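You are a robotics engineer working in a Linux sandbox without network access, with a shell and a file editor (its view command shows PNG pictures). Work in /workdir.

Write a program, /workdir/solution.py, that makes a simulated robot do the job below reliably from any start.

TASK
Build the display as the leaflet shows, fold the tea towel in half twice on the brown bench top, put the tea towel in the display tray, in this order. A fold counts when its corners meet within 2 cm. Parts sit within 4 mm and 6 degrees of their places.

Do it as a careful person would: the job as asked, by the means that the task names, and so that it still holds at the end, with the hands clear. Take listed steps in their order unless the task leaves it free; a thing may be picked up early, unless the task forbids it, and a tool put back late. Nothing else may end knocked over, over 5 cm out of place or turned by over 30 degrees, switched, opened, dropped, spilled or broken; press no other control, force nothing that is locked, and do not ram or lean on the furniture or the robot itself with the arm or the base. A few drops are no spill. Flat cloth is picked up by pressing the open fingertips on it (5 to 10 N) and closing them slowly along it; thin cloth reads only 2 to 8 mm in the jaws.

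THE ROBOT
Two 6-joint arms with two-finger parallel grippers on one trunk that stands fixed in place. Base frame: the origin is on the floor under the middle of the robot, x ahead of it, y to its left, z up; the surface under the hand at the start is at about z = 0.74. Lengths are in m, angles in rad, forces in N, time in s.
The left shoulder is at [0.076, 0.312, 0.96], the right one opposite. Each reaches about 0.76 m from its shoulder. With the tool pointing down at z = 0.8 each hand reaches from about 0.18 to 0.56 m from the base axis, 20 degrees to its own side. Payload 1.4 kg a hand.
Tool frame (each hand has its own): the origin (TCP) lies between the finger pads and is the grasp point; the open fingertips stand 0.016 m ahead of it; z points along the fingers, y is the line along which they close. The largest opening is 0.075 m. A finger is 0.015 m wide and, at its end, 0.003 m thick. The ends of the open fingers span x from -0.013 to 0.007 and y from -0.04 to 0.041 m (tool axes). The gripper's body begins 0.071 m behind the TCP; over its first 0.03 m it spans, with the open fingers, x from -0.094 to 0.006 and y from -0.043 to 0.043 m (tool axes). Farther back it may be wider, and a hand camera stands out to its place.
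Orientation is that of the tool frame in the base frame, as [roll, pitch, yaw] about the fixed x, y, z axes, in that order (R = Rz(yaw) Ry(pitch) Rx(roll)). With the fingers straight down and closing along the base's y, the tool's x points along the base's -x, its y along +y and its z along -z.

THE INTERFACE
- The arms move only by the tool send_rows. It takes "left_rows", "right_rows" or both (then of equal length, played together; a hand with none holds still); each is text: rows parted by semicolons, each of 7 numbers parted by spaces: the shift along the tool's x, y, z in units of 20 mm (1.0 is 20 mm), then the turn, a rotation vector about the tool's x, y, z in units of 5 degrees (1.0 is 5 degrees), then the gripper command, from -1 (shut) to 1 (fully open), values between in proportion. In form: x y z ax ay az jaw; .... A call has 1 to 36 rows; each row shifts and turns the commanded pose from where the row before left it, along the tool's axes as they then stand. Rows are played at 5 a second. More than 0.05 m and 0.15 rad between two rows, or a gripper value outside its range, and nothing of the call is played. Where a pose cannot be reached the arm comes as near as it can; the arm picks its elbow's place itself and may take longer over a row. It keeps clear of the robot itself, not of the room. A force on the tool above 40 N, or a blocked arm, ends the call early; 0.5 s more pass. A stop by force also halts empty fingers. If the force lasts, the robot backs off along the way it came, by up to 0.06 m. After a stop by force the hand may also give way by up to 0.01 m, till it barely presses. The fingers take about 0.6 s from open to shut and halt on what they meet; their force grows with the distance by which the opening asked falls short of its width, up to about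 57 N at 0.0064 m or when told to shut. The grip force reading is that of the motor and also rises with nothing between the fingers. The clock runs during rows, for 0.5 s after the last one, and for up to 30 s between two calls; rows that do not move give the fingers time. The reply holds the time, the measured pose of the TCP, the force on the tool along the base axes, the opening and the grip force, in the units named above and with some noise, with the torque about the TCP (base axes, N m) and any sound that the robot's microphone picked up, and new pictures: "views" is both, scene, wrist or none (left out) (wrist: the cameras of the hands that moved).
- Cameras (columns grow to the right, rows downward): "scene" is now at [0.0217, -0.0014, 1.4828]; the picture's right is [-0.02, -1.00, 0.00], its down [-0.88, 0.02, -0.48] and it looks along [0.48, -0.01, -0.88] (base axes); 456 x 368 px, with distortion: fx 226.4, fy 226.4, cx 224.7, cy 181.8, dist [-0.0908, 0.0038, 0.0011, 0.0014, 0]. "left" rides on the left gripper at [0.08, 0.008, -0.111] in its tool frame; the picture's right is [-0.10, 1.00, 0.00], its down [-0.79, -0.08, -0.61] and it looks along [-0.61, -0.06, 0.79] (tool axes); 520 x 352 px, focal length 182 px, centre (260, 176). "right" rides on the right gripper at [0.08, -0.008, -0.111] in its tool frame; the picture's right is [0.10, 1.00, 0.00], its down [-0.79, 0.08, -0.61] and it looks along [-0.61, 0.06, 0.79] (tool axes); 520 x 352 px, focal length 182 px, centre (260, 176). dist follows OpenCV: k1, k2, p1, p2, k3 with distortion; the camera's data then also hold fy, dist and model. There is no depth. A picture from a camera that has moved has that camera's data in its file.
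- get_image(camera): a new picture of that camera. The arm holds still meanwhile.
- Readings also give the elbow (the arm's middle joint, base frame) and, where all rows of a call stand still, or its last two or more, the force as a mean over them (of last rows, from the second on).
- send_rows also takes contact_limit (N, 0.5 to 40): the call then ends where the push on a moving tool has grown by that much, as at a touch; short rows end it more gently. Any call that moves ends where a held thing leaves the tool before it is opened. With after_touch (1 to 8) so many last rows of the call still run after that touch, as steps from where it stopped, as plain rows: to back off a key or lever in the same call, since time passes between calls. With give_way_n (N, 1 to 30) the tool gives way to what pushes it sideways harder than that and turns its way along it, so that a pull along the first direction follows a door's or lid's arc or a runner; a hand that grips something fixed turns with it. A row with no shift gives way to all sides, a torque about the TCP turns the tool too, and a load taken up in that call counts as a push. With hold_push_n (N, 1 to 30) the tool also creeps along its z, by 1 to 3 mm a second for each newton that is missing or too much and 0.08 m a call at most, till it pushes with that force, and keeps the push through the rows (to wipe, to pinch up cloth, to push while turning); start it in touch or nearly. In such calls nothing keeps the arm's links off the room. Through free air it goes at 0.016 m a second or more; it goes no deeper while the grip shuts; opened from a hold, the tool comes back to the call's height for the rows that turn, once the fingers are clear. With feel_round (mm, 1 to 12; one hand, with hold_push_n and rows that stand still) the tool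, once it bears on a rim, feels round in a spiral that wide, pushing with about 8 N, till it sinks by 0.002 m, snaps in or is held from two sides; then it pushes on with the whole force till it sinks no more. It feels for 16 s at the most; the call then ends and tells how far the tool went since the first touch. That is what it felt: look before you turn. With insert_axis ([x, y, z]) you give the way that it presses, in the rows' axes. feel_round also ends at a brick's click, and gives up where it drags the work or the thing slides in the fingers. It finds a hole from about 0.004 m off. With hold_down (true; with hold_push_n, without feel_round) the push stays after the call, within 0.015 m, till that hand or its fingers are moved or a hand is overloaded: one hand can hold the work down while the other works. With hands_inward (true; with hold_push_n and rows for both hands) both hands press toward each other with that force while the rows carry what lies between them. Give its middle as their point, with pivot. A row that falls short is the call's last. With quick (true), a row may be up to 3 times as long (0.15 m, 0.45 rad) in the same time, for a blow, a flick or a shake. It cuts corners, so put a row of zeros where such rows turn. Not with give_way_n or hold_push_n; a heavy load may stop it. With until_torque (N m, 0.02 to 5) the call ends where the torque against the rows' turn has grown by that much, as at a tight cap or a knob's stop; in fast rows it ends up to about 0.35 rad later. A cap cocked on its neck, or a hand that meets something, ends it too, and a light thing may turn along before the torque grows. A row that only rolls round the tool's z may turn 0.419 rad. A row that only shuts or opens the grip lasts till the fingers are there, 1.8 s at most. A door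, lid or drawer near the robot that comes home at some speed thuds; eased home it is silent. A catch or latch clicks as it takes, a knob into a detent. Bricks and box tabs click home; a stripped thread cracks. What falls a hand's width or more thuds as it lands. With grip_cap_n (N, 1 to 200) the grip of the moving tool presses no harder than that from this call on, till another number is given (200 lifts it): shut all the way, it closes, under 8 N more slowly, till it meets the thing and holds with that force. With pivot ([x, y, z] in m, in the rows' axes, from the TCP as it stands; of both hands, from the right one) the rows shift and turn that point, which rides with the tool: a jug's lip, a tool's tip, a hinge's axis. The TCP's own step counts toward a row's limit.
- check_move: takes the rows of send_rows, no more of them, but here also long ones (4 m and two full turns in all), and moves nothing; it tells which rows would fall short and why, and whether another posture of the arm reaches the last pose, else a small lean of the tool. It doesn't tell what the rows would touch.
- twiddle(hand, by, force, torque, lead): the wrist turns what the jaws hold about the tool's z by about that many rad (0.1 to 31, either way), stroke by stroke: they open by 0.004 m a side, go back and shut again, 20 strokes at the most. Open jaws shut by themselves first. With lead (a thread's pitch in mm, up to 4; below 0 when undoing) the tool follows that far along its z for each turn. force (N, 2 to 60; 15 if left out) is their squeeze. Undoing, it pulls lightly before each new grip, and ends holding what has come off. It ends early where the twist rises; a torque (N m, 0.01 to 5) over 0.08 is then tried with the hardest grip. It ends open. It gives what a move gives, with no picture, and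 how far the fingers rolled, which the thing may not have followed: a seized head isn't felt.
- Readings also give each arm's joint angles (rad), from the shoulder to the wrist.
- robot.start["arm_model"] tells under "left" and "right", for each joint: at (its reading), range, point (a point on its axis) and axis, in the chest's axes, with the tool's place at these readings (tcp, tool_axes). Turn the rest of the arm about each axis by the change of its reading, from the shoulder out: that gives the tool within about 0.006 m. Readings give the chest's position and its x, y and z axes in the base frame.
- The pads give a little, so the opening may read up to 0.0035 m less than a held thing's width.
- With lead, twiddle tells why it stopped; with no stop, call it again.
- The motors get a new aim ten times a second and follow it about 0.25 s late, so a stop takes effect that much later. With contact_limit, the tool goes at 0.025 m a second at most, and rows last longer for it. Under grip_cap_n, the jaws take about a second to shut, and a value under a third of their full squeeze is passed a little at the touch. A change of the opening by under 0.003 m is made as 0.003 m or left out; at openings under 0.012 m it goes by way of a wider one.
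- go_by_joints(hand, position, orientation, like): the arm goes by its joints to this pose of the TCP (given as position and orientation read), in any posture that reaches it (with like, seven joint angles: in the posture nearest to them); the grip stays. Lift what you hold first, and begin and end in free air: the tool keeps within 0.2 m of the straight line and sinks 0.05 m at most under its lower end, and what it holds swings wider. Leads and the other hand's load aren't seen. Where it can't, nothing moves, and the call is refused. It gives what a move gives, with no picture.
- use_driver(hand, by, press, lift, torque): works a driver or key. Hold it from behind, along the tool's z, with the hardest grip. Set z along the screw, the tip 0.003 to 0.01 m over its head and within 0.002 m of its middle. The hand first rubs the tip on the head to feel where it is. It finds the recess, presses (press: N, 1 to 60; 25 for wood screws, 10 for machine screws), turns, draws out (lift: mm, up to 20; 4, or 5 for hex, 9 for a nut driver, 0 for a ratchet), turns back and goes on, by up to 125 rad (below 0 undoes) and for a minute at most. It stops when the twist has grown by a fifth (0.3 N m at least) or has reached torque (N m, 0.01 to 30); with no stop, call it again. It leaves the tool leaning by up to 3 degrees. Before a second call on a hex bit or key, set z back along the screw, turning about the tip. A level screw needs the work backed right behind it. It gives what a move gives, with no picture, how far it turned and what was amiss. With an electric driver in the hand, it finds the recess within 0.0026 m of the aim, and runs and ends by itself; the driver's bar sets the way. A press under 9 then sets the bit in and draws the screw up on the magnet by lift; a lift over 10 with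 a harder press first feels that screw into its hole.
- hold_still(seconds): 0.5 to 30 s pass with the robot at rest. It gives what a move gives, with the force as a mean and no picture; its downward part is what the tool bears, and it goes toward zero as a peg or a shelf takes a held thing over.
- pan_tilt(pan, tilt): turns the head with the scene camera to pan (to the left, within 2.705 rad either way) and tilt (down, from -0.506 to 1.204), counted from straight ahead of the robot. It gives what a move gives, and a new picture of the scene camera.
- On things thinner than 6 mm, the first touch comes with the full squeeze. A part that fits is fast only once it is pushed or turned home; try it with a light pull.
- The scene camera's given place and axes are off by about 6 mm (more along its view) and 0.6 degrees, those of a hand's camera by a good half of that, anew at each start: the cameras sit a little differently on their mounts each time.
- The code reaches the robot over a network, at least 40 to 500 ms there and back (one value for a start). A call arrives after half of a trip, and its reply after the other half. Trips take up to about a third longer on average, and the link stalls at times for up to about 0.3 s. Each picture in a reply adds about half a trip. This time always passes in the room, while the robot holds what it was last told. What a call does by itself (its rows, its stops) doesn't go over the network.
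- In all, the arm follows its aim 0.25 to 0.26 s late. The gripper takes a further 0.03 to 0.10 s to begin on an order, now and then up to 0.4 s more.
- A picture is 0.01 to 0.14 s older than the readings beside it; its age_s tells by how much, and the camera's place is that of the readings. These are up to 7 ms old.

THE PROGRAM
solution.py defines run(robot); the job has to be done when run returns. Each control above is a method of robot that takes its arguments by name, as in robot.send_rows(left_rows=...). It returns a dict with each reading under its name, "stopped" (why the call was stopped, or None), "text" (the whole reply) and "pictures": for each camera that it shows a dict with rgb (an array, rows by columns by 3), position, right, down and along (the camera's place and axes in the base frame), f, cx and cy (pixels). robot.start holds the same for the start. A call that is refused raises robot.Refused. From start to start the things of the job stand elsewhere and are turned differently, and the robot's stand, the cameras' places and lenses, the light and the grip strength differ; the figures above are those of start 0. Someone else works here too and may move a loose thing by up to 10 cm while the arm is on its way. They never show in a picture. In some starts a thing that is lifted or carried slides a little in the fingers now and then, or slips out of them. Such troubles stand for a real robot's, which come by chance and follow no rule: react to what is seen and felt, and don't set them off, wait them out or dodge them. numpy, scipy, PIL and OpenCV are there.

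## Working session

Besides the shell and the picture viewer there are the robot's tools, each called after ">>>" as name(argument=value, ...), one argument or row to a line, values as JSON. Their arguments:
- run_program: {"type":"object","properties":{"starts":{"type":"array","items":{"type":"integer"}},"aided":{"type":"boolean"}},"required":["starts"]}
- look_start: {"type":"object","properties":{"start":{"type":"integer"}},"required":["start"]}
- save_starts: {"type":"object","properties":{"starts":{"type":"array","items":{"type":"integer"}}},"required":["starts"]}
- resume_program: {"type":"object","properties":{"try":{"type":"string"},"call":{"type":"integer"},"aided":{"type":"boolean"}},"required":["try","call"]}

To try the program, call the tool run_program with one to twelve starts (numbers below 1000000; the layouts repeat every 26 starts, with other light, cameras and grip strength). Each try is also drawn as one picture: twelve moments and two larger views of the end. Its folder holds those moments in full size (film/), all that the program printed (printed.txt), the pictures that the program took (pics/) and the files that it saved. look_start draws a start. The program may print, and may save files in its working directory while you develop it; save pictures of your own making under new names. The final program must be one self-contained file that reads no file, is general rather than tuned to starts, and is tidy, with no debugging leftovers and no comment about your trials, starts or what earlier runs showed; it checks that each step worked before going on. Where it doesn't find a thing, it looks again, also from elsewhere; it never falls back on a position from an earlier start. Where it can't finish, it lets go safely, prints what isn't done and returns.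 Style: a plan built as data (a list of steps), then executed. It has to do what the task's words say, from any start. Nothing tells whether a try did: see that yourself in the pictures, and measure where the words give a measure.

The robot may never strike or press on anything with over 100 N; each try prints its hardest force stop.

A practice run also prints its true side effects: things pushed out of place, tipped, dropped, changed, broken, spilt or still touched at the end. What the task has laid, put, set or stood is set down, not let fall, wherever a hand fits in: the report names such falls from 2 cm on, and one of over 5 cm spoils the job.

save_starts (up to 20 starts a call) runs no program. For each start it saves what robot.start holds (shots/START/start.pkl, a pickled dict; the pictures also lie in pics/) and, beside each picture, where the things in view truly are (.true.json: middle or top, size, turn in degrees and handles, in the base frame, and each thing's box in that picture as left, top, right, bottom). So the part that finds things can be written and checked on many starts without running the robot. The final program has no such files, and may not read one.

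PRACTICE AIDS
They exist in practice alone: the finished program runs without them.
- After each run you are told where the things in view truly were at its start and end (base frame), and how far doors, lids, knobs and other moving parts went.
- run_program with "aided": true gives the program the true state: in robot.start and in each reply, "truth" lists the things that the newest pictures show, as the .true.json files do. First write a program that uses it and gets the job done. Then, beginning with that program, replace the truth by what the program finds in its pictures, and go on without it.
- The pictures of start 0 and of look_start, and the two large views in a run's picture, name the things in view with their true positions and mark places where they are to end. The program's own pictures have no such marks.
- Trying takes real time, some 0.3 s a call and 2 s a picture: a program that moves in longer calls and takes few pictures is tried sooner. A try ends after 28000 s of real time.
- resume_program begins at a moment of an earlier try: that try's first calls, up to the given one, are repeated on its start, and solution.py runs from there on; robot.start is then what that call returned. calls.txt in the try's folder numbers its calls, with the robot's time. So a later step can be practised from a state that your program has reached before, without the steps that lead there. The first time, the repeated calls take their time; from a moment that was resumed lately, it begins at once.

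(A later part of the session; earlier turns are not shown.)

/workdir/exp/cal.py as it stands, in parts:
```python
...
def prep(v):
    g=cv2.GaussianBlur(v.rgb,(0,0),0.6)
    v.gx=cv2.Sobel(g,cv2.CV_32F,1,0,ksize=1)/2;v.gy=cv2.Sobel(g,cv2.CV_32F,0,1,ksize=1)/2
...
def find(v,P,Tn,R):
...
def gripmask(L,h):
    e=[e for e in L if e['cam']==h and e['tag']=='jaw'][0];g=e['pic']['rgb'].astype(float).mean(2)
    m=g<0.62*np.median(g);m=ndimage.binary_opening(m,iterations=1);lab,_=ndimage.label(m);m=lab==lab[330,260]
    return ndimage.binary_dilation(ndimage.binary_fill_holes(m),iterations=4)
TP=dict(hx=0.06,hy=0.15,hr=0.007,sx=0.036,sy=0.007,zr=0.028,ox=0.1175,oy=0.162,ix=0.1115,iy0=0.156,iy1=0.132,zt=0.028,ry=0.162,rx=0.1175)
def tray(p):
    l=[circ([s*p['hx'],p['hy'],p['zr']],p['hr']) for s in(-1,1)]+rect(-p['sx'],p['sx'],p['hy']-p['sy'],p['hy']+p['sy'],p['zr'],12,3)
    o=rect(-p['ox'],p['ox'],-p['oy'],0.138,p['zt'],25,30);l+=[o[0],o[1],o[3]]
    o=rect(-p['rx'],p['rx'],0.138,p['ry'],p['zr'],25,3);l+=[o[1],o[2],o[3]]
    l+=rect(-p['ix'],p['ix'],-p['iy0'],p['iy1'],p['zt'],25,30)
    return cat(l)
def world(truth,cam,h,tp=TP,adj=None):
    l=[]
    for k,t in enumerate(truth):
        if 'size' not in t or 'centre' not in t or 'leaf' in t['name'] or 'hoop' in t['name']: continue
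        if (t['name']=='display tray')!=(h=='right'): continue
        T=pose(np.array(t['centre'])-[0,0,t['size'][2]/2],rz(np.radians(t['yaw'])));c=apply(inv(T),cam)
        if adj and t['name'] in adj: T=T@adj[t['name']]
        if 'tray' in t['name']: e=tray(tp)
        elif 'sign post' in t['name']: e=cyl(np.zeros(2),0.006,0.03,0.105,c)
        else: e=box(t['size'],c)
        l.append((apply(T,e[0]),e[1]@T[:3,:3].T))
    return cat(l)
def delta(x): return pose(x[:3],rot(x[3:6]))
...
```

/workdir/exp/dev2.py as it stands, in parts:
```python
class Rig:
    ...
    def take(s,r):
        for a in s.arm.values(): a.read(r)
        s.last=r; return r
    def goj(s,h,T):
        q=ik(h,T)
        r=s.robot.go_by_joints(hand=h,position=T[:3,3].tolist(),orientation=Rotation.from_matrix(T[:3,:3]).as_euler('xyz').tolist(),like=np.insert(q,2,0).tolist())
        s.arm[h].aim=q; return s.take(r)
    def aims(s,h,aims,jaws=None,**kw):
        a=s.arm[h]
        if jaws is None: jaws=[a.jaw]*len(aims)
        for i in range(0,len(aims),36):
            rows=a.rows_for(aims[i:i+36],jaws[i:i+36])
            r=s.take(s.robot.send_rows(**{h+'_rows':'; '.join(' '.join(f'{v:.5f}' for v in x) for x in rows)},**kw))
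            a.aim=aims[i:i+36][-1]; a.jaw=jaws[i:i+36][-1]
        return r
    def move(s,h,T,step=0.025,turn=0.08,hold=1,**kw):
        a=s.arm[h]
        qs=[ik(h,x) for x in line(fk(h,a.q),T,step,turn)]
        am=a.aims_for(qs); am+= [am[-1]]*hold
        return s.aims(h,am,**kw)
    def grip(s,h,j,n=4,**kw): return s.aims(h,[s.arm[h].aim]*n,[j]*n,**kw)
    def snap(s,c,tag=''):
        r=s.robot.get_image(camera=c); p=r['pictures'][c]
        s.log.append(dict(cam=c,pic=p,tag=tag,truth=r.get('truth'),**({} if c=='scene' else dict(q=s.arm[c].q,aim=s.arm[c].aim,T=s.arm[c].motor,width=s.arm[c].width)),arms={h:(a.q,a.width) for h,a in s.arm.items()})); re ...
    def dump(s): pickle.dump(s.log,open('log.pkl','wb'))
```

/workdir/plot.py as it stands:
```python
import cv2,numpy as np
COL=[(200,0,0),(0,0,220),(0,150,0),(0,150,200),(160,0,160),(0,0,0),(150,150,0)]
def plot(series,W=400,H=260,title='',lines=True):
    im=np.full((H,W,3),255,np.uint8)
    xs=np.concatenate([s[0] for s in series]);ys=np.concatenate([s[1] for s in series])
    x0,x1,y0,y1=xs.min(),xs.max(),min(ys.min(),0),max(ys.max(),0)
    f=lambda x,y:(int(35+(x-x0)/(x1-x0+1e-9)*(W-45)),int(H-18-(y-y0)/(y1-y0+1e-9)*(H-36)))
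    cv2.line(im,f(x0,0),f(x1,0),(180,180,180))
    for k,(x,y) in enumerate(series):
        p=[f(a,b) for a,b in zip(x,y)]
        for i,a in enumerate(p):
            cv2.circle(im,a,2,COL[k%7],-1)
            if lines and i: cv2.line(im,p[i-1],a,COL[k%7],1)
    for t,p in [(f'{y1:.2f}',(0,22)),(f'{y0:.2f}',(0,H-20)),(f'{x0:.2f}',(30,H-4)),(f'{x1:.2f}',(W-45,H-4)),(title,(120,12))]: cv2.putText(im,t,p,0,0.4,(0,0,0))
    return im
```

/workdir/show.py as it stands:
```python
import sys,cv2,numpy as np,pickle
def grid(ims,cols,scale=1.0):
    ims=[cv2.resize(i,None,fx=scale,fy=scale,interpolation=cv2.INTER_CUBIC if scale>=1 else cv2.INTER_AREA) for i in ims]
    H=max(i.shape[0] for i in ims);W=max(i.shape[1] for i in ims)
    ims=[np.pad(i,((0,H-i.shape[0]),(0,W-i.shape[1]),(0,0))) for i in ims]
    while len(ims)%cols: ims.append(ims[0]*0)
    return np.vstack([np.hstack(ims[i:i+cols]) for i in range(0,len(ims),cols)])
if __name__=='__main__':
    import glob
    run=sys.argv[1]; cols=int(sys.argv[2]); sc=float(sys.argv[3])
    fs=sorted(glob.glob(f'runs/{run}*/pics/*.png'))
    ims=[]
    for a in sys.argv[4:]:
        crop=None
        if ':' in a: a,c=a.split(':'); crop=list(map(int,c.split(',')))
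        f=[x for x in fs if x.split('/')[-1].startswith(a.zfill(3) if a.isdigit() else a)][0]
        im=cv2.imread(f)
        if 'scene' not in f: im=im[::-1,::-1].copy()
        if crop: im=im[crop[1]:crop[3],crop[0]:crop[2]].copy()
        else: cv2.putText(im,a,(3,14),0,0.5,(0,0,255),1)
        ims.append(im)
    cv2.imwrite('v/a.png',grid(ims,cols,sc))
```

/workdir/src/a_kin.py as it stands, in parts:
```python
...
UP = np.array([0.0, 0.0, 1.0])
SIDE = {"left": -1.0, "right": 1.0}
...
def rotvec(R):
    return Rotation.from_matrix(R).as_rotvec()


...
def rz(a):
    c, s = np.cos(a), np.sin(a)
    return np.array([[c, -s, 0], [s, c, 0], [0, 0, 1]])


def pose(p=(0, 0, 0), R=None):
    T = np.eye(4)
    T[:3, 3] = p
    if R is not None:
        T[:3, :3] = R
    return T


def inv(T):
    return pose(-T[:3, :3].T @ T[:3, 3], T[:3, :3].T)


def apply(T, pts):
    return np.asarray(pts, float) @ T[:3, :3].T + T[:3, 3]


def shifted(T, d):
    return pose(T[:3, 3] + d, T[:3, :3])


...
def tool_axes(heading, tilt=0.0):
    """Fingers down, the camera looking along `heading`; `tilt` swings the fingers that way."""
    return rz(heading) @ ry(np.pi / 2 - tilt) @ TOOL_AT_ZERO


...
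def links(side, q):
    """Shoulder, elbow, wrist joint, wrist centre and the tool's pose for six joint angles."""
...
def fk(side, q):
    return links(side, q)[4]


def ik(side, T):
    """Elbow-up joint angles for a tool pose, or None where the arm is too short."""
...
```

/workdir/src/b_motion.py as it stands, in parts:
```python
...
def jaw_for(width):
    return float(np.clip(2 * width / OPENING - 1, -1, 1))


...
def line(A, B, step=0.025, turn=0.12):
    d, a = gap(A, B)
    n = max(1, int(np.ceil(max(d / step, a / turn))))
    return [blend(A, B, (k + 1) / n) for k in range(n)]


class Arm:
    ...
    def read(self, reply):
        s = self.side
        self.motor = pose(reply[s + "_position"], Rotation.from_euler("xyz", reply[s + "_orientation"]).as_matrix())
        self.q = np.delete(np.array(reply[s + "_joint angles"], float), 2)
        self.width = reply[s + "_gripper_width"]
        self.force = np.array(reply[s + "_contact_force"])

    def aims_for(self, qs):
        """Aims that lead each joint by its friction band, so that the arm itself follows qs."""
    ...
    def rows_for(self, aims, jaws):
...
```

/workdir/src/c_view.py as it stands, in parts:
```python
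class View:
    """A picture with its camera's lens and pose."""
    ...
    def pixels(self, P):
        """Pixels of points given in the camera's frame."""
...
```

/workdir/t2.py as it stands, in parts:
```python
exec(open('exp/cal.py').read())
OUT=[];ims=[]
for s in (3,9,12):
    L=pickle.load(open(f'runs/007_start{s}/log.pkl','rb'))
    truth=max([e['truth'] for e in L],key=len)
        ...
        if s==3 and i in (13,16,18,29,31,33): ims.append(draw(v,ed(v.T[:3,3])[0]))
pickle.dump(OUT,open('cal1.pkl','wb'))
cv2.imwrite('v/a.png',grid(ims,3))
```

View /workdir/v/a.png

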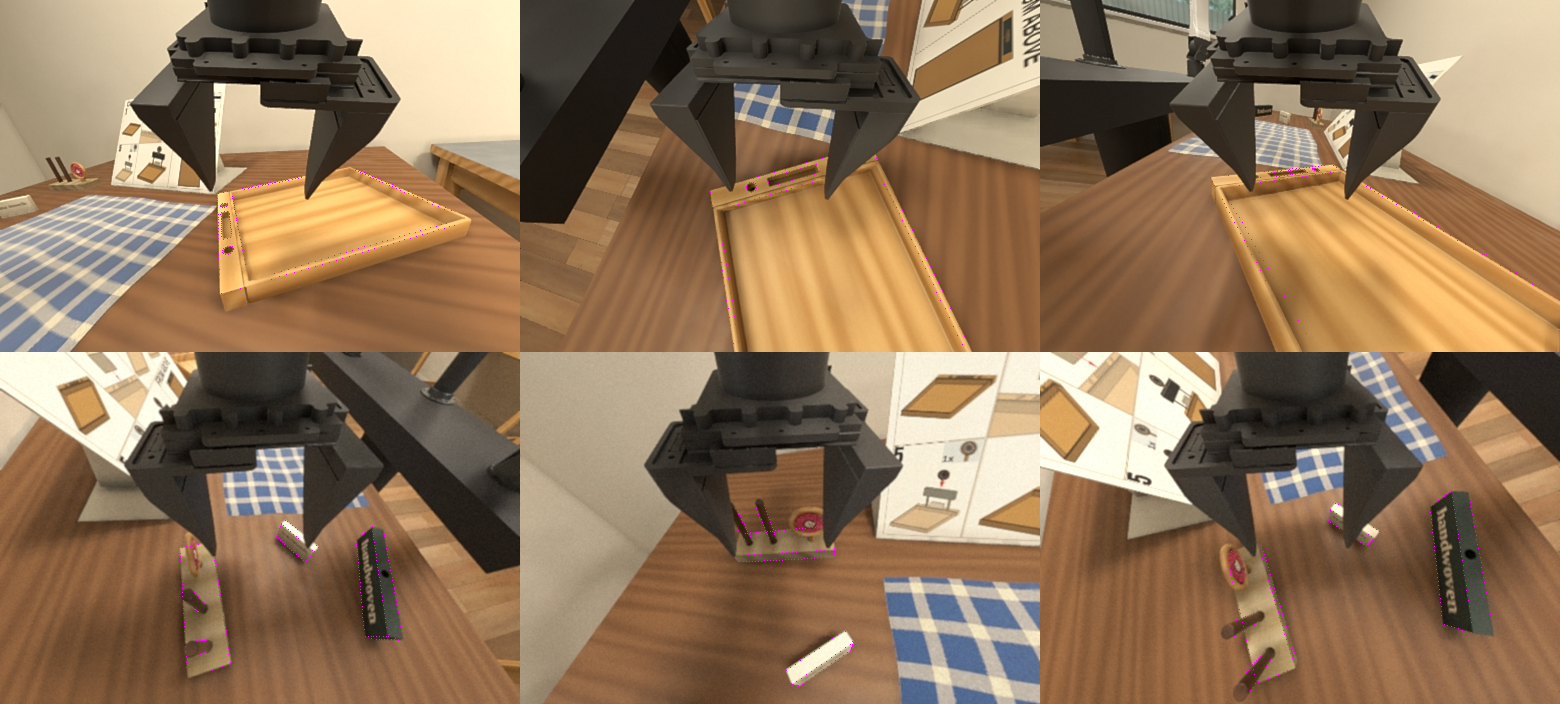

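```bash
cd /workdir; cat > t3.py <<'E'
exec(open('exp/cal.py').read())
OUT=pickle.load(open('cal1.pkl','rb'))
LL={s:pickle.load(open(f'runs/007_start{s}/log.pkl','rb')) for s in (3,9,12)}
TR={s:max([e['truth'] for e in L],key=len) for s,L in LL.items()}
MK={(s,h):gripmask(L,h) for s,L in LL.items() for h in SIDE}
V=[]
for o in OUT:
    v=View(LL[o['s']][o['i']]['pic']);v.blocked=MK[o['s'],o['h']];prep(v);v.T=o['T'];o['v']=v
R=[o for o in OUT if o['h']=='right' and o['fr']>0.6]
tp=dict(TP);keys=[k for k in tp if k not in('zr','hy')]
from scipy.sparse import lil_matrix
for it in range(3):
    obs=[]
    for o in R:
        t=[t for t in TR[o['s']] if t['name']=='display tray' and 'centre' in t][0]
        To=pose(np.array(t['centre'])-[0,0,0.014],rz(np.radians(t['yaw'])));v=o['v'];C=inv(v.T)@To
        P,Tn=tray(tp);uv,n,w=find(v,apply(C,P),Tn@C[:3,:3].T,2 if it==0 else 1.5);obs.append((v,C,uv,n,w,To))
    N=len(P);K=len(keys)
    def res(x):
        p=dict(tp);p.update({k:tp[k]+x[i] for i,k in enumerate(keys)});P=tray(p)[0]
        return np.concatenate([((v.pixels(apply(delta(x[K+6*j:K+6*j+6])@C,P))-uv)*n).sum(1)*w for j,(v,C,uv,n,w,_) in enumerate(obs)]+[[x[keys.index('rx')]*1e5]])
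    S=lil_matrix((N*len(obs)+1,K+6*len(obs)));S[:,:K]=1
    for j in range(len(obs)): S[N*j:N*j+N,K+6*j:K+6*j+6]=1
    s=least_squares(res,np.zeros(K+6*len(obs)),jac_sparsity=S,loss='cauchy',f_scale=0.3,x_scale=1e-3,max_nfev=25)
    tp.update({k:tp[k]+s.x[i] for i,k in enumerate(keys)})
    for j,(v,C,uv,n,w,To) in enumerate(obs): v.T=To@inv(delta(s.x[K+6*j:K+6*j+6])@C)
    print({k:round(float(x)*1000,2) for k,x in tp.items()},np.median(np.abs(s.fun[s.fun!=0])))
for o in OUT: o['T']=o.pop('v').T
pickle.dump(OUT,open('cal2.pkl','wb'))
E
time python3 t3.py
cat > t4.py <<'E'
exec(open('exp/cal.py').read())
OUT=pickle.load(open('cal2.pkl','rb'))
def grav(h,q):
    def U(q):
        sh,el,jo,ce,T=links(h,q)
        return 9.81*(1.3*(sh[2]+el[2])/2+1.0*(el[2]+jo[2])/2+0.4*jo[2]+0.4*ce[2]+0.7*apply(T,[-0.035,0,-0.09])[2])
    return np.array([-(U(q+1e-5*e)-U(q))/1e-5 for e in np.eye(6)])
for s in (3,9,12):
  for h in SIDE:
    O=[o for o in OUT if o['s']==s and o['h']==h and o['fr']>0.68]
    if len(O)<8: continue
    C0=inv(O[0]['tool'])@O[0]['T0']
    for o in O: o['g']=grav(h,o['q']); o['d']=np.sign(o['aim']-o['q'])
    for name,useg,used in[('offs',0,0),('grav',1,0),('back',1,1)]:
        def err(x):
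            r=[]
            for o in O:
                T=fk(h,o['q']+x[:6]+useg*x[12:18]*o['g']+used*x[18:24]*o['d'])@C0@delta(x[6:12])
                D=T@inv(o['T']);p=apply(o['tool'],[0,0,0.1])
                r.append(np.r_[(apply(D,p)-p)*1000,np.degrees(rotvec(D[:3,:3]))*4])
            return np.array(r)
        f=lambda x:np.r_[err(x).ravel(),x[:6]/0.05,x[6:9]/0.004,x[9:12]/0.01,x[12:18]/0.02,x[18:]/0.01]
        x=least_squares(f,np.zeros(24),loss='soft_l1').x;e=err(x)
        print(s,h,name,'rms',(np.sqrt((e**2).mean(0))/[1,1,1,4,4,4]).round(2),'off',np.degrees(x[:6]).round(1),'cam',(x[6:9]*1000).round(1),np.degrees(x[9:12]).round(2))
        if useg: print('      g',np.degrees(x[12:18]).round(2),'d',np.degrees(x[18:]).round(2))
print(np.array([o['g'] for o in O]).round(2)[:4])
E
python3 t4.py
```

```text
{'hx': 60.26, 'hy': 150.0, 'hr': 6.21, 'sx': 35.88, 'sy': 6.63, 'zr': 28.0, 'ox': 117.39, 'oy': 161.96, 'ix': 112.15, 'iy0': 156.51, 'iy1': 132.21, 'zt': 27.76, 'ry': 162.12, 'rx': 117.7} 0.19298490479654198
{'hx': 60.24, 'hy': 150.0, 'hr': 6.22, 'sx': 35.87, 'sy': 6.62, 'zr': 28.0, 'ox': 117.41, 'oy': 162.05, 'ix': 112.22, 'iy0': 156.61, 'iy1': 132.24, 'zt': 27.64, 'ry': 162.12, 'rx': 117.7} 0.18795183032207494
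{'hx': 60.24, 'hy': 150.0, 'hr': 6.22, 'sx': 35.87, 'sy': 6.62, 'zr': 28.0, 'ox': 117.41, 'oy': 162.06, 'ix': 112.23, 'iy0': 156.62, 'iy1': 132.24, 'zt': 27.63, 'ry': 162.12, 'rx': 117.7} 0.18726332941718993
3 left offs rms [3.73 1.89 2.53 0.64 0.71 0.21] off [ 0.4  2.7 -5.6  6.3  0.1 -0.2] cam [-1.1 -1.2  2.7] [0.21 0.19 0.22]
3 left grav rms [2.34 1.74 2.41 0.62 0.85 0.21] off [ 0.3  4.2  0.2  6.2 -0.  -0.2] cam [-0.9 -1.9  3. ] [0.28 0.29 0.29]
      g [ 0.   -0.14 -1.25  2.8  -0.8  -0.06] d [0. 0. 0. 0. 0. 0.]
3 left back rms [2.17 0.89 2.34 0.59 0.85 0.21] off [ 0.4  4.4 -0.2  5.8  0.  -0.1] cam [-0.5 -0.1  0.9] [0.18 0.34 0.29]
      g [-0.   -0.14 -1.09  2.51 -0.76 -0.24] d [-0.24 -0.07  0.03 -0.03 -0.07 -0.19]
3 right offs rms [1.77 2.55 2.11 0.47 0.45 0.44] off [ 0.2  1.6 -2.7  3.7 -0.5 -2.8] cam [-0.7 -3.4  1.1] [0.47 0.46 0.23]
3 right grav rms [1.04 2.29 2.04 0.5  0.4  0.44] off [ 0.2  2.2 -1.6  3.7 -0.5 -2.9] cam [-0.7 -3.6  1.1] [0.43 0.46 0.23]
      g [ 0.   -0.06 -0.26  0.97 -0.86 -0.02] d [0. 0. 0. 0. 0. 0.]
3 right back rms [1.12 1.76 2.02 0.5  0.41 0.43] off [ 0.2  2.3 -2.2  3.7 -0.5 -2.9] cam [-0.9 -3.2  1.1] [0.4  0.47 0.25]
      g [-0.   -0.07 -0.14  0.92 -0.92 -0.12] d [-0.16  0.02  0.02  0.02 -0.02  0.04]
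9 right offs rms [4.85 1.58 2.55 0.61 0.76 0.33] off [ 0.   1.1 -2.1  2.9 -0.6 -1.9] cam [-1.2 -3.4  5.2] [ 0.22 -0.13 -0.11]
9 right grav rms [5.38 1.29 1.61 0.44 0.57 0.25] off [-0.3  3.9 -1.9  1.9 -1.1 -2.1] cam [ 0.3 -0.4  0.6] [-0.04 -0.51 -0.56]
      g [-0.   -0.26  0.04  0.07 -3.13 -0.04] d [0. 0. 0. 0. 0. 0.]
9 right back rms [5.19 0.77 1.61 0.44 0.59 0.15] off [-0.2  3.7 -1.6  1.9 -1.  -2.1] cam [ 0.  -0.4  0.8] [ 0.03 -0.53 -0.53]
      g [ 0.   -0.25 -0.01 -0.2  -2.97 -0.16] d [-0.17 -0.03  0.04  0.07 -0.04 -0.09]
12 right offs rms [1.13 2.35 2.12 0.41 0.66 0.18] off [ 0.2  0.1  0.6 -1.1  0.2 -0.4] cam [0.5 2.8 3.1] [0.35 0.13 0.04]
12 right grav rms [0.83 2.32 1.8  0.4  0.69 0.18] off [ 0.2  0.9 -0.1 -1.1  0.2 -0.4] cam [0.5 3.1 2.8] [0.36 0.13 0.04]
      g [ 0.   -0.11  0.17 -0.13 -0.1  -0.22] d [0. 0. 0. 0. 0. 0.]
12 right back rms [1.11 2.04 1.49 0.36 0.67 0.17] off [ 0.3  1.   1.4 -1.   0.1 -0.5] cam [0.4 2.7 2.8] [0.36 0.2  0.1 ]
      g [ 0.   -0.13 -0.19 -0.39  0.22 -0.19] d [-0.12  0.14  0.12 -0.17  0.1   0.04]
[[-0.    5.1   4.56  0.02  0.24 -0.01]
 [-0.    7.    4.7  -0.01  0.12 -0.01]
 [-0.    6.94  4.44  0.01  0.1  -0.01]
 [-0.    7.96  4.55 -0.15 -0.09  0.01]]
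real	0m10.036s
user	0m16.436s
sys	0m0.878s
```

```bash
cd /workdir
cat > exp/e4.py <<'E'
def run(robot):
    g=Rig(robot)
    tr={t['name']:t for t in robot.start['truth'] if 'centre' in t}
    t=tr['display tray'];Tt=pose(np.array(t['centre'])-[0,0,0.014],rz(np.radians(t['yaw'])))
    try:
        # side views of grippers
        g.goj('right',pose([0.40,-0.12,0.95],tool_axes(0.3,0.2)))
        g.goj('left',pose([0.42,0.0,1.0],tool_axes(-1.3,0.9)));g.snap('left','side');g.snap('right','side')
        g.goj('right',pose([0.40,-0.12,0.95],tool_axes(-0.9,0.0)));g.snap('left','side')
        g.goj('left',pose([0.42,0.05,1.05],tool_axes(-1.3,1.1)));g.snap('left','side')
        g.goj('left',pose([0.3,0.3,1.0],tool_axes(0,0.2)))
        G=Tt@pose([-0.02,0.147,0.024],tool_axes(0))
        g.goj('right',shifted(G,UP*0.08)); g.move('right',G); r=g.grip('right',-1); print(g.arm['right'].width,r['right_finger_force'])
        g.snap('right')
        N=pose([0.45,-0.36,0.74],rz(np.radians(-12)))@inv(Tt)@G
        r=g.move('right',shifted(N,UP*0.002),step=0.01,turn=0.04); print(g.arm['right'].width,r['stopped'],np.degrees(g.arm['right'].aim-g.arm['right'].q))
        g.snap('right'); g.snap('scene')
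        g.grip('right',1); g.move('right',shifted(N,UP*0.1))
        # stiffness against the bench
        a=g.arm['right']; P=pose([0.30,-0.55,0.775],tool_axes(-0.5)); g.goj('right',shifted(P,UP*0.08)); g.grip('right',-1); g.move('right',P)
        q0=ik('right',P)
        for dz in np.arange(0.005,0.06,0.005):
            am=ik('right',shifted(P,-UP*dz))+a.band[1]*np.array([0,1,1,0,0,0])+a.band[0]*np.array([0,0,0,1,0,0])
            r=g.aims('right',[am]*3); print('%.3f'%dz,a.motor[:3,3],a.force,np.degrees(a.aim-a.q).round(1),r['stopped'])
        g.move('right',shifted(P,UP*0.08))
    finally: g.dump()
E
cat src/a_kin.py src/b_motion.py exp/dev.py exp/dev2.py exp/e4.py > solution.py
```

```text
(no output)
```

>>> run_program(
  starts=[3],
  aided=true,
)

```text
start 3: the program crashed; ended at 37 s after 33 calls; force stops 0; side effects: none; picture: runs/008_start3/film.png
truly, at the start (base frame, m): display tray middle [0.502, -0.433, 0.754], turned 29.0 degrees; sign post middle [0.595, 0.437, 0.799], turned -177.0 degrees; sign post middle [0.598, 0.393, 0.799], turned -177.0 degrees; dark green sign middle [0.327, 0.401, 0.765], turned -114.0 degrees; cream label block middle [0.436, 0.314, 0.763], turned -56.0 degrees; little woven hoop middle [0.602, 0.328, 0.788], turned -87.0 degrees; tea towel middle [0.375, 0.009, 0.741], its own corners [[0.199, -0.216, 0.741], [0.515, -0.234, 0.745], [0.544, 0.226, 0.741], [0.227, 0.244, 0.741]], 100% lying open; brown bench top top [0.58, 0.0, 0.74], turned -90.0 degrees; display tray top [0.508, -0.443, 0.745], turned 29.0 degrees; post block middle [0.599, 0.378, 0.751], turned -87.0 degrees; display leaflet middle [0.688, 0.004, 0.873], turned -96.0 degrees
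truly, at the end (base frame, m): display tray middle [0.461, -0.364, 0.754], turned -8.0 degrees; dark green sign middle [0.327, 0.401, 0.765], turned -114.0 degrees; cream label block middle [0.436, 0.314, 0.763], turned -56.0 degrees; little woven hoop middle [0.602, 0.328, 0.788], turned -87.0 degrees; tea towel middle [0.377, 0.013, 0.741], its own corners [[0.212, -0.217, 0.741], [0.516, -0.204, 0.773], [0.544, 0.226, 0.741], [0.227, 0.244, 0.741]], 100% lying open; brown bench top top [0.58, 0.0, 0.74], turned -90.0 degrees; display tray top [0.46, -0.375, 0.745], turned -8.0 degrees; post block middle [0.599, 0.378, 0.751], turned -87.0 degrees
0.03 57.0
0.0298 None [ 0.3287  0.9234 -1.0228  1.5344 -0.3606  1.6279]
0.005 [ 0.3006 -0.5516  0.7694] [ 0.2 -0.3  2.6] [ 0.1  1.2  0.6 -0.4 -0.1  0.1] None
0.010 [ 0.3006 -0.5512  0.7641] [-0.4 -0.3  1.5] [-0.   1.2  0.5 -0.4 -0.1  0.1] None
0.015 [ 0.3006 -0.5512  0.7588] [0.2 0.  1.6] [-0.   1.1  0.5 -0.4 -0.1  0.1] None
0.020 [ 0.3011 -0.5515  0.7567] [-0.3 -0.7  5.2] [-0.   1.5  0.6 -0.7 -0.1  0.1] None
0.025 [ 0.301  -0.5518  0.7563] [0.7 0.1 8.5] [-0.   2.1  0.7 -1.4 -0.1  0.1] None
0.030 [ 0.3014 -0.5514  0.7562] [-1.2  0.2 10.1] [-0.1  2.8  0.8 -2.3 -0.2  0.1] None
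0.035 [ 0.3011 -0.5517  0.7558] [-1.9  2.  12.2] [-0.   3.5  0.9 -3.1 -0.2  0.1] None
0.040 [ 0.3011 -0.5517  0.7552] [-2.   1.8 15.9] [-0.   4.2  1.  -3.9 -0.2  0.1] None
0.045 [ 0.301  -0.5518  0.7548] [-2.1  1.7 18.3] [-0.   4.8  1.2 -4.7 -0.2  0.1] None
0.050 [ 0.3009 -0.5518  0.7545] [-3.   3.1 21.2] [-0.   5.4  1.3 -5.5 -0.2  0.1] None
0.055 [ 0.301  -0.5519  0.7542] [-1.9  1.6 23.7] [-0.   6.   1.6 -6.6 -0.2  0.1] None
Traceback (most recent call last):
  File "solution.py", line 272, in run
    g.move('right',shifted(P,UP*0.08))
    ~~~~~~^^^^^^^^^^^^^^^^^^^^^^^^^^^^
  File "solution.py", line 242, in move
    return s.aims(h,am,**kw)
           ~~~~~~^^^^^^^^^^^
  File "solution.py", line 235, in aims
    r=s.take(s.robot.send_rows(**{h+'_rows':'; '.join(' '.join(f'{v:.5f}' for v in x) for x in rows)},**kw))
             ~~~~~~~~~~~~~~~~~^^^^^^^^^^^^^^^^^^^^^^^^^^^^^^^^^^^^^^^^^^^^^^^^^^^^^^^^^^^^^^^^^^^^^^^^^^^^^
Refused: row 1 steps farther than a row can; nothing moved
```

```bash
cd /workdir; python3 - <<'E'
import pickle,cv2
from show import grid
L=pickle.load(open('runs/008_start3/log.pkl','rb'))
cv2.imwrite('v/a.png',grid([e['pic']['rgb'][::-1,::-1,::-1] if e['cam']!='scene' else e['pic']['rgb'][:,:,::-1] for e in [L[i] for i in (0,1,2,3,5,6)]],3))
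E
```

```text
(no output)
```

View /workdir/v/a.png

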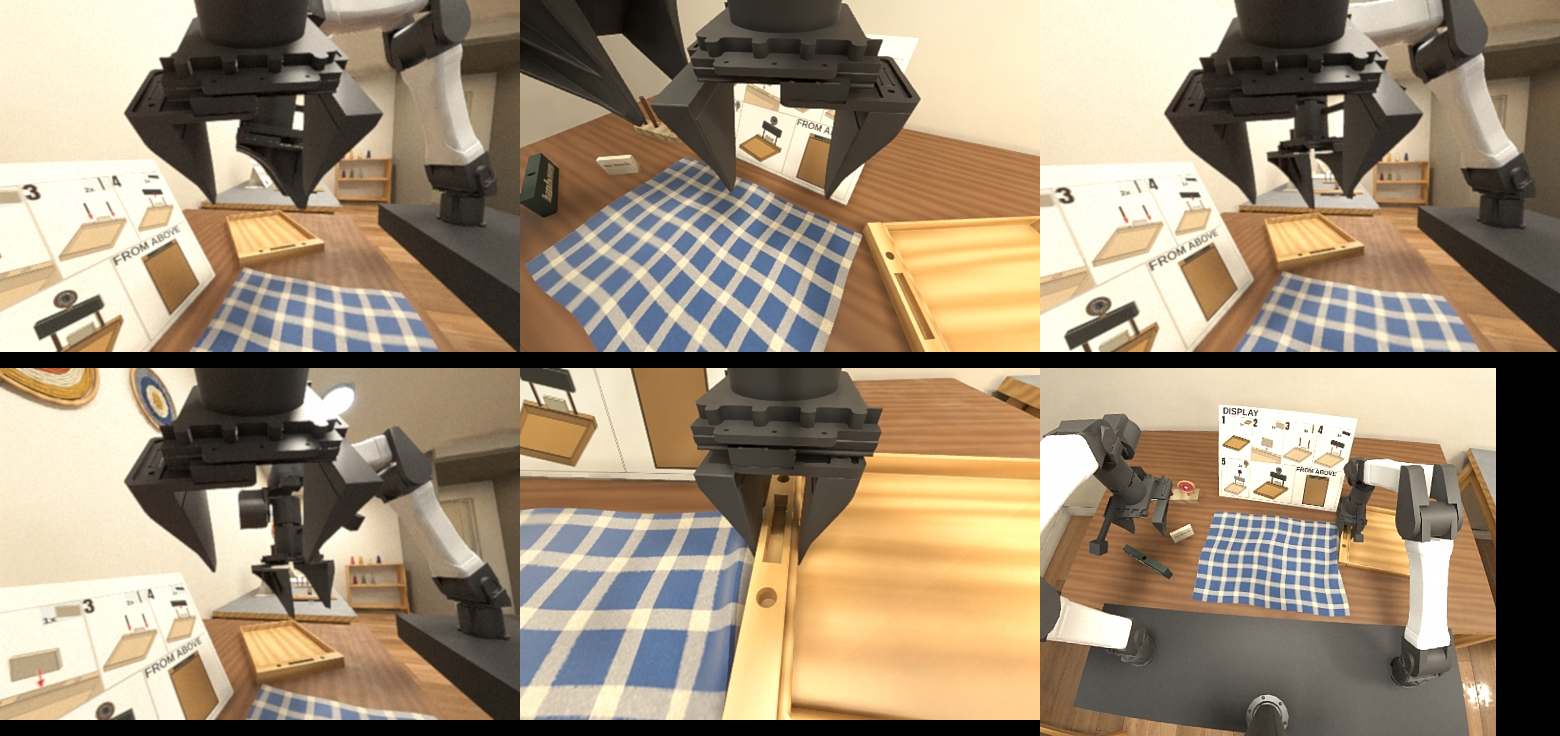

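```bash
cd /workdir
cat >> exp/dev2.py <<'E'
def both(g,paths,jaws=None,lead=True,hold=1,**kw):
    am={}
    for h,Ts in paths.items():
        a=g.arm[h]; qs=[ik(h,T) for T in Ts]
        am[h]=a.aims_for(qs) if lead else qs
        am[h]+=[am[h][-1]]*hold
    n=max(len(v) for v in am.values())
    J={}
    for h in am:
        am[h]+=[am[h][-1]]*(n-len(am[h]))
        J[h]=[g.arm[h].jaw]*n if jaws is None else list(jaws)+[jaws[-1]]*(n-len(jaws))
    for i in range(0,n,36):
        rows={h+'_rows':'; '.join(' '.join(f'{v:.5f}' for v in x) for x in g.arm[h].rows_for(am[h][i:i+36],J[h][i:i+36])) for h in am}
        r=g.take(g.robot.send_rows(**rows,**kw))
        for h in am: g.arm[h].aim=am[h][i:i+36][-1]; g.arm[h].jaw=J[h][i:i+36][-1]
    return r
def towel(g,cam='scene'):
    g.snap(cam); t=[t for t in g.log[-1]['truth'] if t['name']=='tea towel'][0]
    print({k:v for k,v in t.items() if k not in('name','corners')}); return np.array(t['own_corners'])
E
cat > exp/e5.py <<'E'
def run(robot):
    g=Rig(robot)
    try:
        g.goj('right',pose([0.3,0.0,1.25],tool_axes(1.57,1.2)));g.snap('scene')
        g.goj('right',pose([0.33,-0.02,1.2],tool_axes(0.3,0.9)));g.snap('scene')
        g.goj('right',pose([0.3,-0.3,1.0],tool_axes(0,0.2)))
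        C=towel(g); t0=time.time()
        P={'right':C[0]+[0.02,0.025,0],'left':C[3]+[0.02,-0.025,0]}
        Q={'right':C[1]+[-0.02,0.025,0],'left':C[2]+[-0.02,-0.025,0]}
        for h in P:
            P[h][2]=0.757;Q[h][2]=0.765
            g.goj(h,pose(P[h]+[0,0,0.06],tool_axes(0,0))); g.grip(h,jaw_for(0.04))
        both(g,{h:line(g.arm[h].motor,pose(P[h]-[0,0,0.012],tool_axes(0)),0.008) for h in P})
        for h in P: print(h,g.arm[h].motor[:3,3],g.arm[h].force); g.snap(h)
        both(g,{h:[fk(h,g.arm[h].aim)]*12 for h in P},jaws=np.linspace(jaw_for(0.04),-1,10),lead=False)
        for h in P: print(h,g.arm[h].motor[:3,3],g.arm[h].force,g.arm[h].width); g.snap(h)
        towel(g)
        def arc(h,u): return pose(P[h]+(Q[h]-P[h])*(1-np.cos(np.pi*u))/2+UP*0.12*np.sin(np.pi*u),tool_axes(0,0.5*u))
        both(g,{h:[fk(h,g.arm[h].q)]+[arc(h,u) for u in np.linspace(0,0.5,15)] for h in P})
        towel(g);g.snap('left');g.snap('right')
        both(g,{h:[arc(h,u) for u in np.linspace(0.5,1,15)] for h in P})
        towel(g);g.snap('left');g.snap('right')
        both(g,{h:[fk(h,g.arm[h].aim)]*6 for h in P},jaws=np.linspace(-1,jaw_for(0.04),5),lead=False)
        both(g,{h:line(g.arm[h].motor,shifted(g.arm[h].motor,UP*0.1),0.015) for h in P})
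        g.snap('left');g.snap('right')
        for h in P: g.goj(h,pose([0.25,-0.5*SIDE[h],1.0],tool_axes(-0.5*SIDE[h],0.2)))
        towel(g); print(time.time()-t0)
    finally: g.dump()
E
cat src/a_kin.py src/b_motion.py exp/dev.py exp/dev2.py exp/e5.py > solution.py
cat > sl.py <<'E'
import pickle,cv2,sys,glob
from show import grid
L=pickle.load(open(glob.glob(f'runs/{sys.argv[1]}*/log.pkl')[0],'rb'))
ims=[]
for a in (sys.argv[4:] or map(str,range(len(L)))):
    crop=None
    if ':' in a: a,c=a.split(':'); crop=list(map(int,c.split(',')))
    e=L[int(a)];im=(e['pic']['rgb'][::-1,::-1,::-1] if e['cam']!='scene' else e['pic']['rgb'][:,:,::-1]).copy()
    if crop: im=im[crop[1]:crop[3],crop[0]:crop[2]].copy()
    else: cv2.putText(im,a+' '+str(e.get('tag','')),(3,14),0,0.5,(0,0,255),1)
    ims.append(im)
cv2.imwrite('v/a.png',grid(ims,int(sys.argv[2]),float(sys.argv[3])))
E
```

```text
(no output)
```

>>> run_program(
  starts=[0],
  aided=true,
)

```text
start 0: the program crashed; ended at 30 s after 27 calls; force stops 0; side effects: td towel is still touched; picture: runs/009_start0/film.png
truly, at the start (base frame, m): display tray middle [0.516, -0.34, 0.754], turned -53.0 degrees; sign post middle [0.56, 0.523, 0.799], turned 166.0 degrees; sign post middle [0.549, 0.48, 0.799], turned 166.0 degrees; dark green sign middle [0.363, 0.565, 0.765], turned 139.0 degrees; cream label block middle [0.317, 0.4, 0.763], turned -12.0 degrees; little woven hoop middle [0.534, 0.417, 0.788], turned -104.0 degrees; tea towel middle [0.445, 0.11, 0.741], its own corners [[0.279, -0.123, 0.741], [0.596, -0.127, 0.745], [0.604, 0.335, 0.741], [0.287, 0.338, 0.741]], 100% lying open; brown bench top top [0.63, 0.1, 0.74], turned -90.0 degrees; display tray top [0.506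, -0.348, 0.745], turned -53.0 degrees; post block middle [0.546, 0.465, 0.751], turned -104.0 degrees
truly, at the end (base frame, m): display tray middle [0.516, -0.34, 0.754], turned -53.0 degrees; sign post middle [0.549, 0.48, 0.799], turned 166.0 degrees; dark green sign middle [0.363, 0.565, 0.765], turned 139.0 degrees; cream label block middle [0.317, 0.4, 0.763], turned -12.0 degrees; little woven hoop middle [0.534, 0.417, 0.788], turned -104.0 degrees; tea towel middle [0.502, 0.17, 0.747], its own corners [[0.258, 0.08, 0.741], [0.526, -0.09, 0.745], [0.59, 0.351, 0.741], [0.622, 0.334, 0.763]], 65% lying open; brown bench top top [0.63, 0.1, 0.74], turned -90.0 degrees; post block middle [0.546, 0.465, 0.751], turned -104.0 degrees; display leaflet middle [0.905, 0.033, 0.873], turned -89.0 degrees
{'centre': [0.445, 0.11, 0.741], 'top_z': 0.745, 'own_corners': [[0.279, -0.123, 0.741], [0.596, -0.127, 0.745], [0.604, 0.335, 0.741], [0.287, 0.338, 0.741]], 'lies_open': 1.0}
right [ 0.2969 -0.0978  0.758 ] [-1.4 -0.4 13.2]
left [0.3052 0.313  0.7563] [ 0.2 -1.4 15. ]
right [ 0.2962 -0.0971  0.7586] [ 0.8 -0.4  4.6] 0.0038
left [0.3048 0.3134 0.7568] [0.6 0.1 5.9] 0.0038
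{'centre': [0.439, 0.121, 0.741], 'top_z': 0.758, 'own_corners': [[0.28, -0.112, 0.741], [0.591, -0.114, 0.745], [0.59, 0.347, 0.741], [0.294, 0.337, 0.741]], 'lies_open': 1.0}
{'centre': [0.463, 0.154, 0.765], 'top_z': 0.9, 'own_corners': [[0.246, -0.007, 0.741], [0.548, -0.101, 0.744], [0.59, 0.352, 0.741], [0.46, 0.329, 0.86]], 'lies_open': 0.78}
{'centre': [0.502, 0.17, 0.747], 'top_z': 0.795, 'own_corners': [[0.258, 0.08, 0.741], [0.526, -0.09, 0.745], [0.59, 0.351, 0.741], [0.606, 0.33, 0.752]], 'lies_open': 0.64}
Traceback (most recent call last):
  File "solution.py", line 290, in run
    both(g,{h:line(g.arm[h].motor,shifted(g.arm[h].motor,UP*0.1),0.015) for h in P})
    ~~~~^^^^^^^^^^^^^^^^^^^^^^^^^^^^^^^^^^^^^^^^^^^^^^^^^^^^^^^^^^^^^^^^^^^^^^^^^^^^
  File "solution.py", line 261, in both
    r=g.take(g.robot.send_rows(**rows,**kw))
             ~~~~~~~~~~~~~~~~~^^^^^^^^^^^^^
Refused: row 1 steps farther than a row can; nothing moved
```

```bash
cd /workdir; python3 sl.py 009 4 0.8 0 1 3 5 8 9 10 11 12 13 14 16
```

```text
Traceback (most recent call last):
  File "/workdir/sl.py", line 8, in <module>
    e=L[int(a)];im=(e['pic']['rgb'][::-1,::-1,::-1] if e['cam']!='scene' else e['pic']['rgb'][:,:,::-1]).copy()
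      ~^^^^^^^^
IndexError: list index out of range
```

View /workdir/v/a.png

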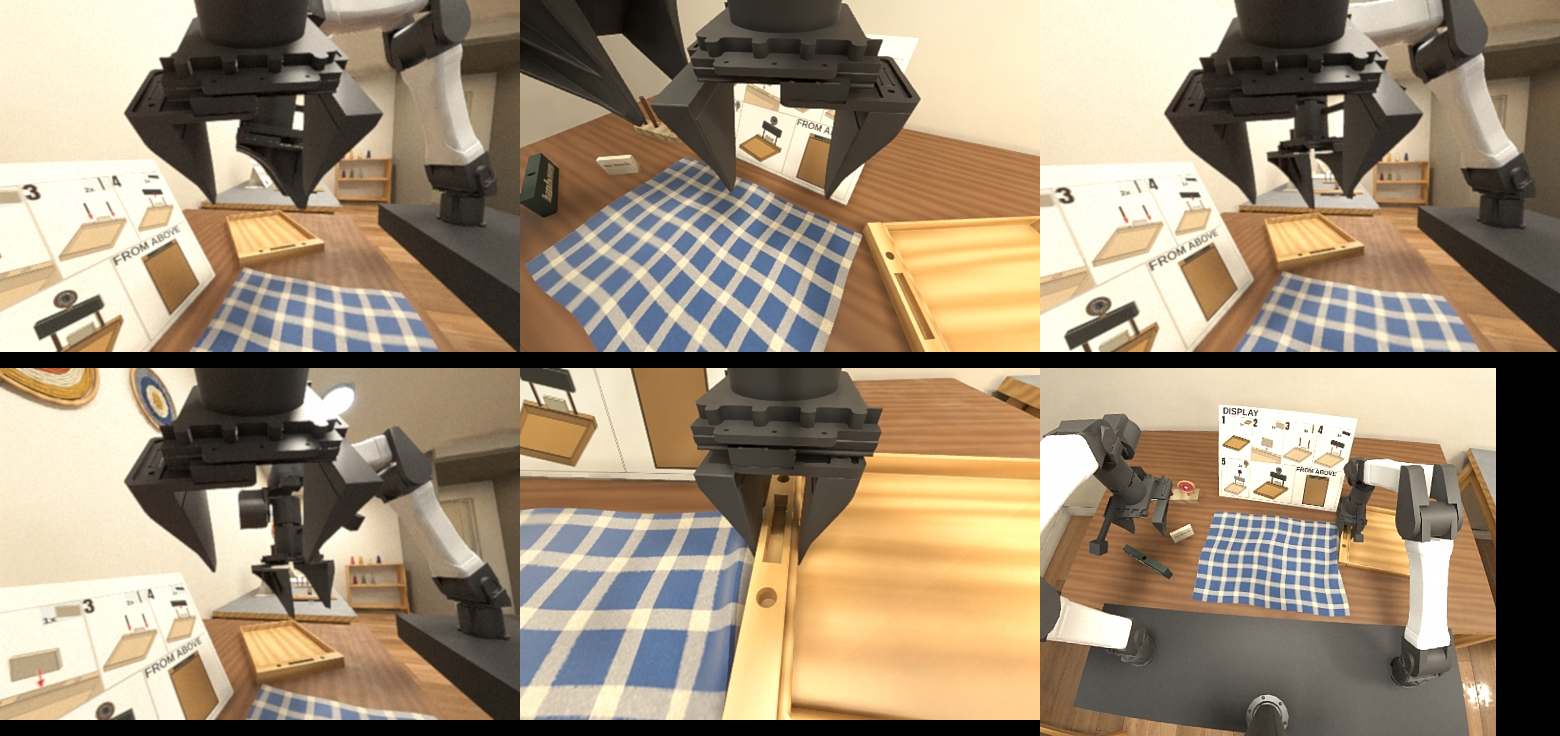

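```bash
cd /workdir; python3 sl.py 009 4 0.8 0 1 3 4 5 6 8 9 10 11 12 13
```

```text
(no output)
```

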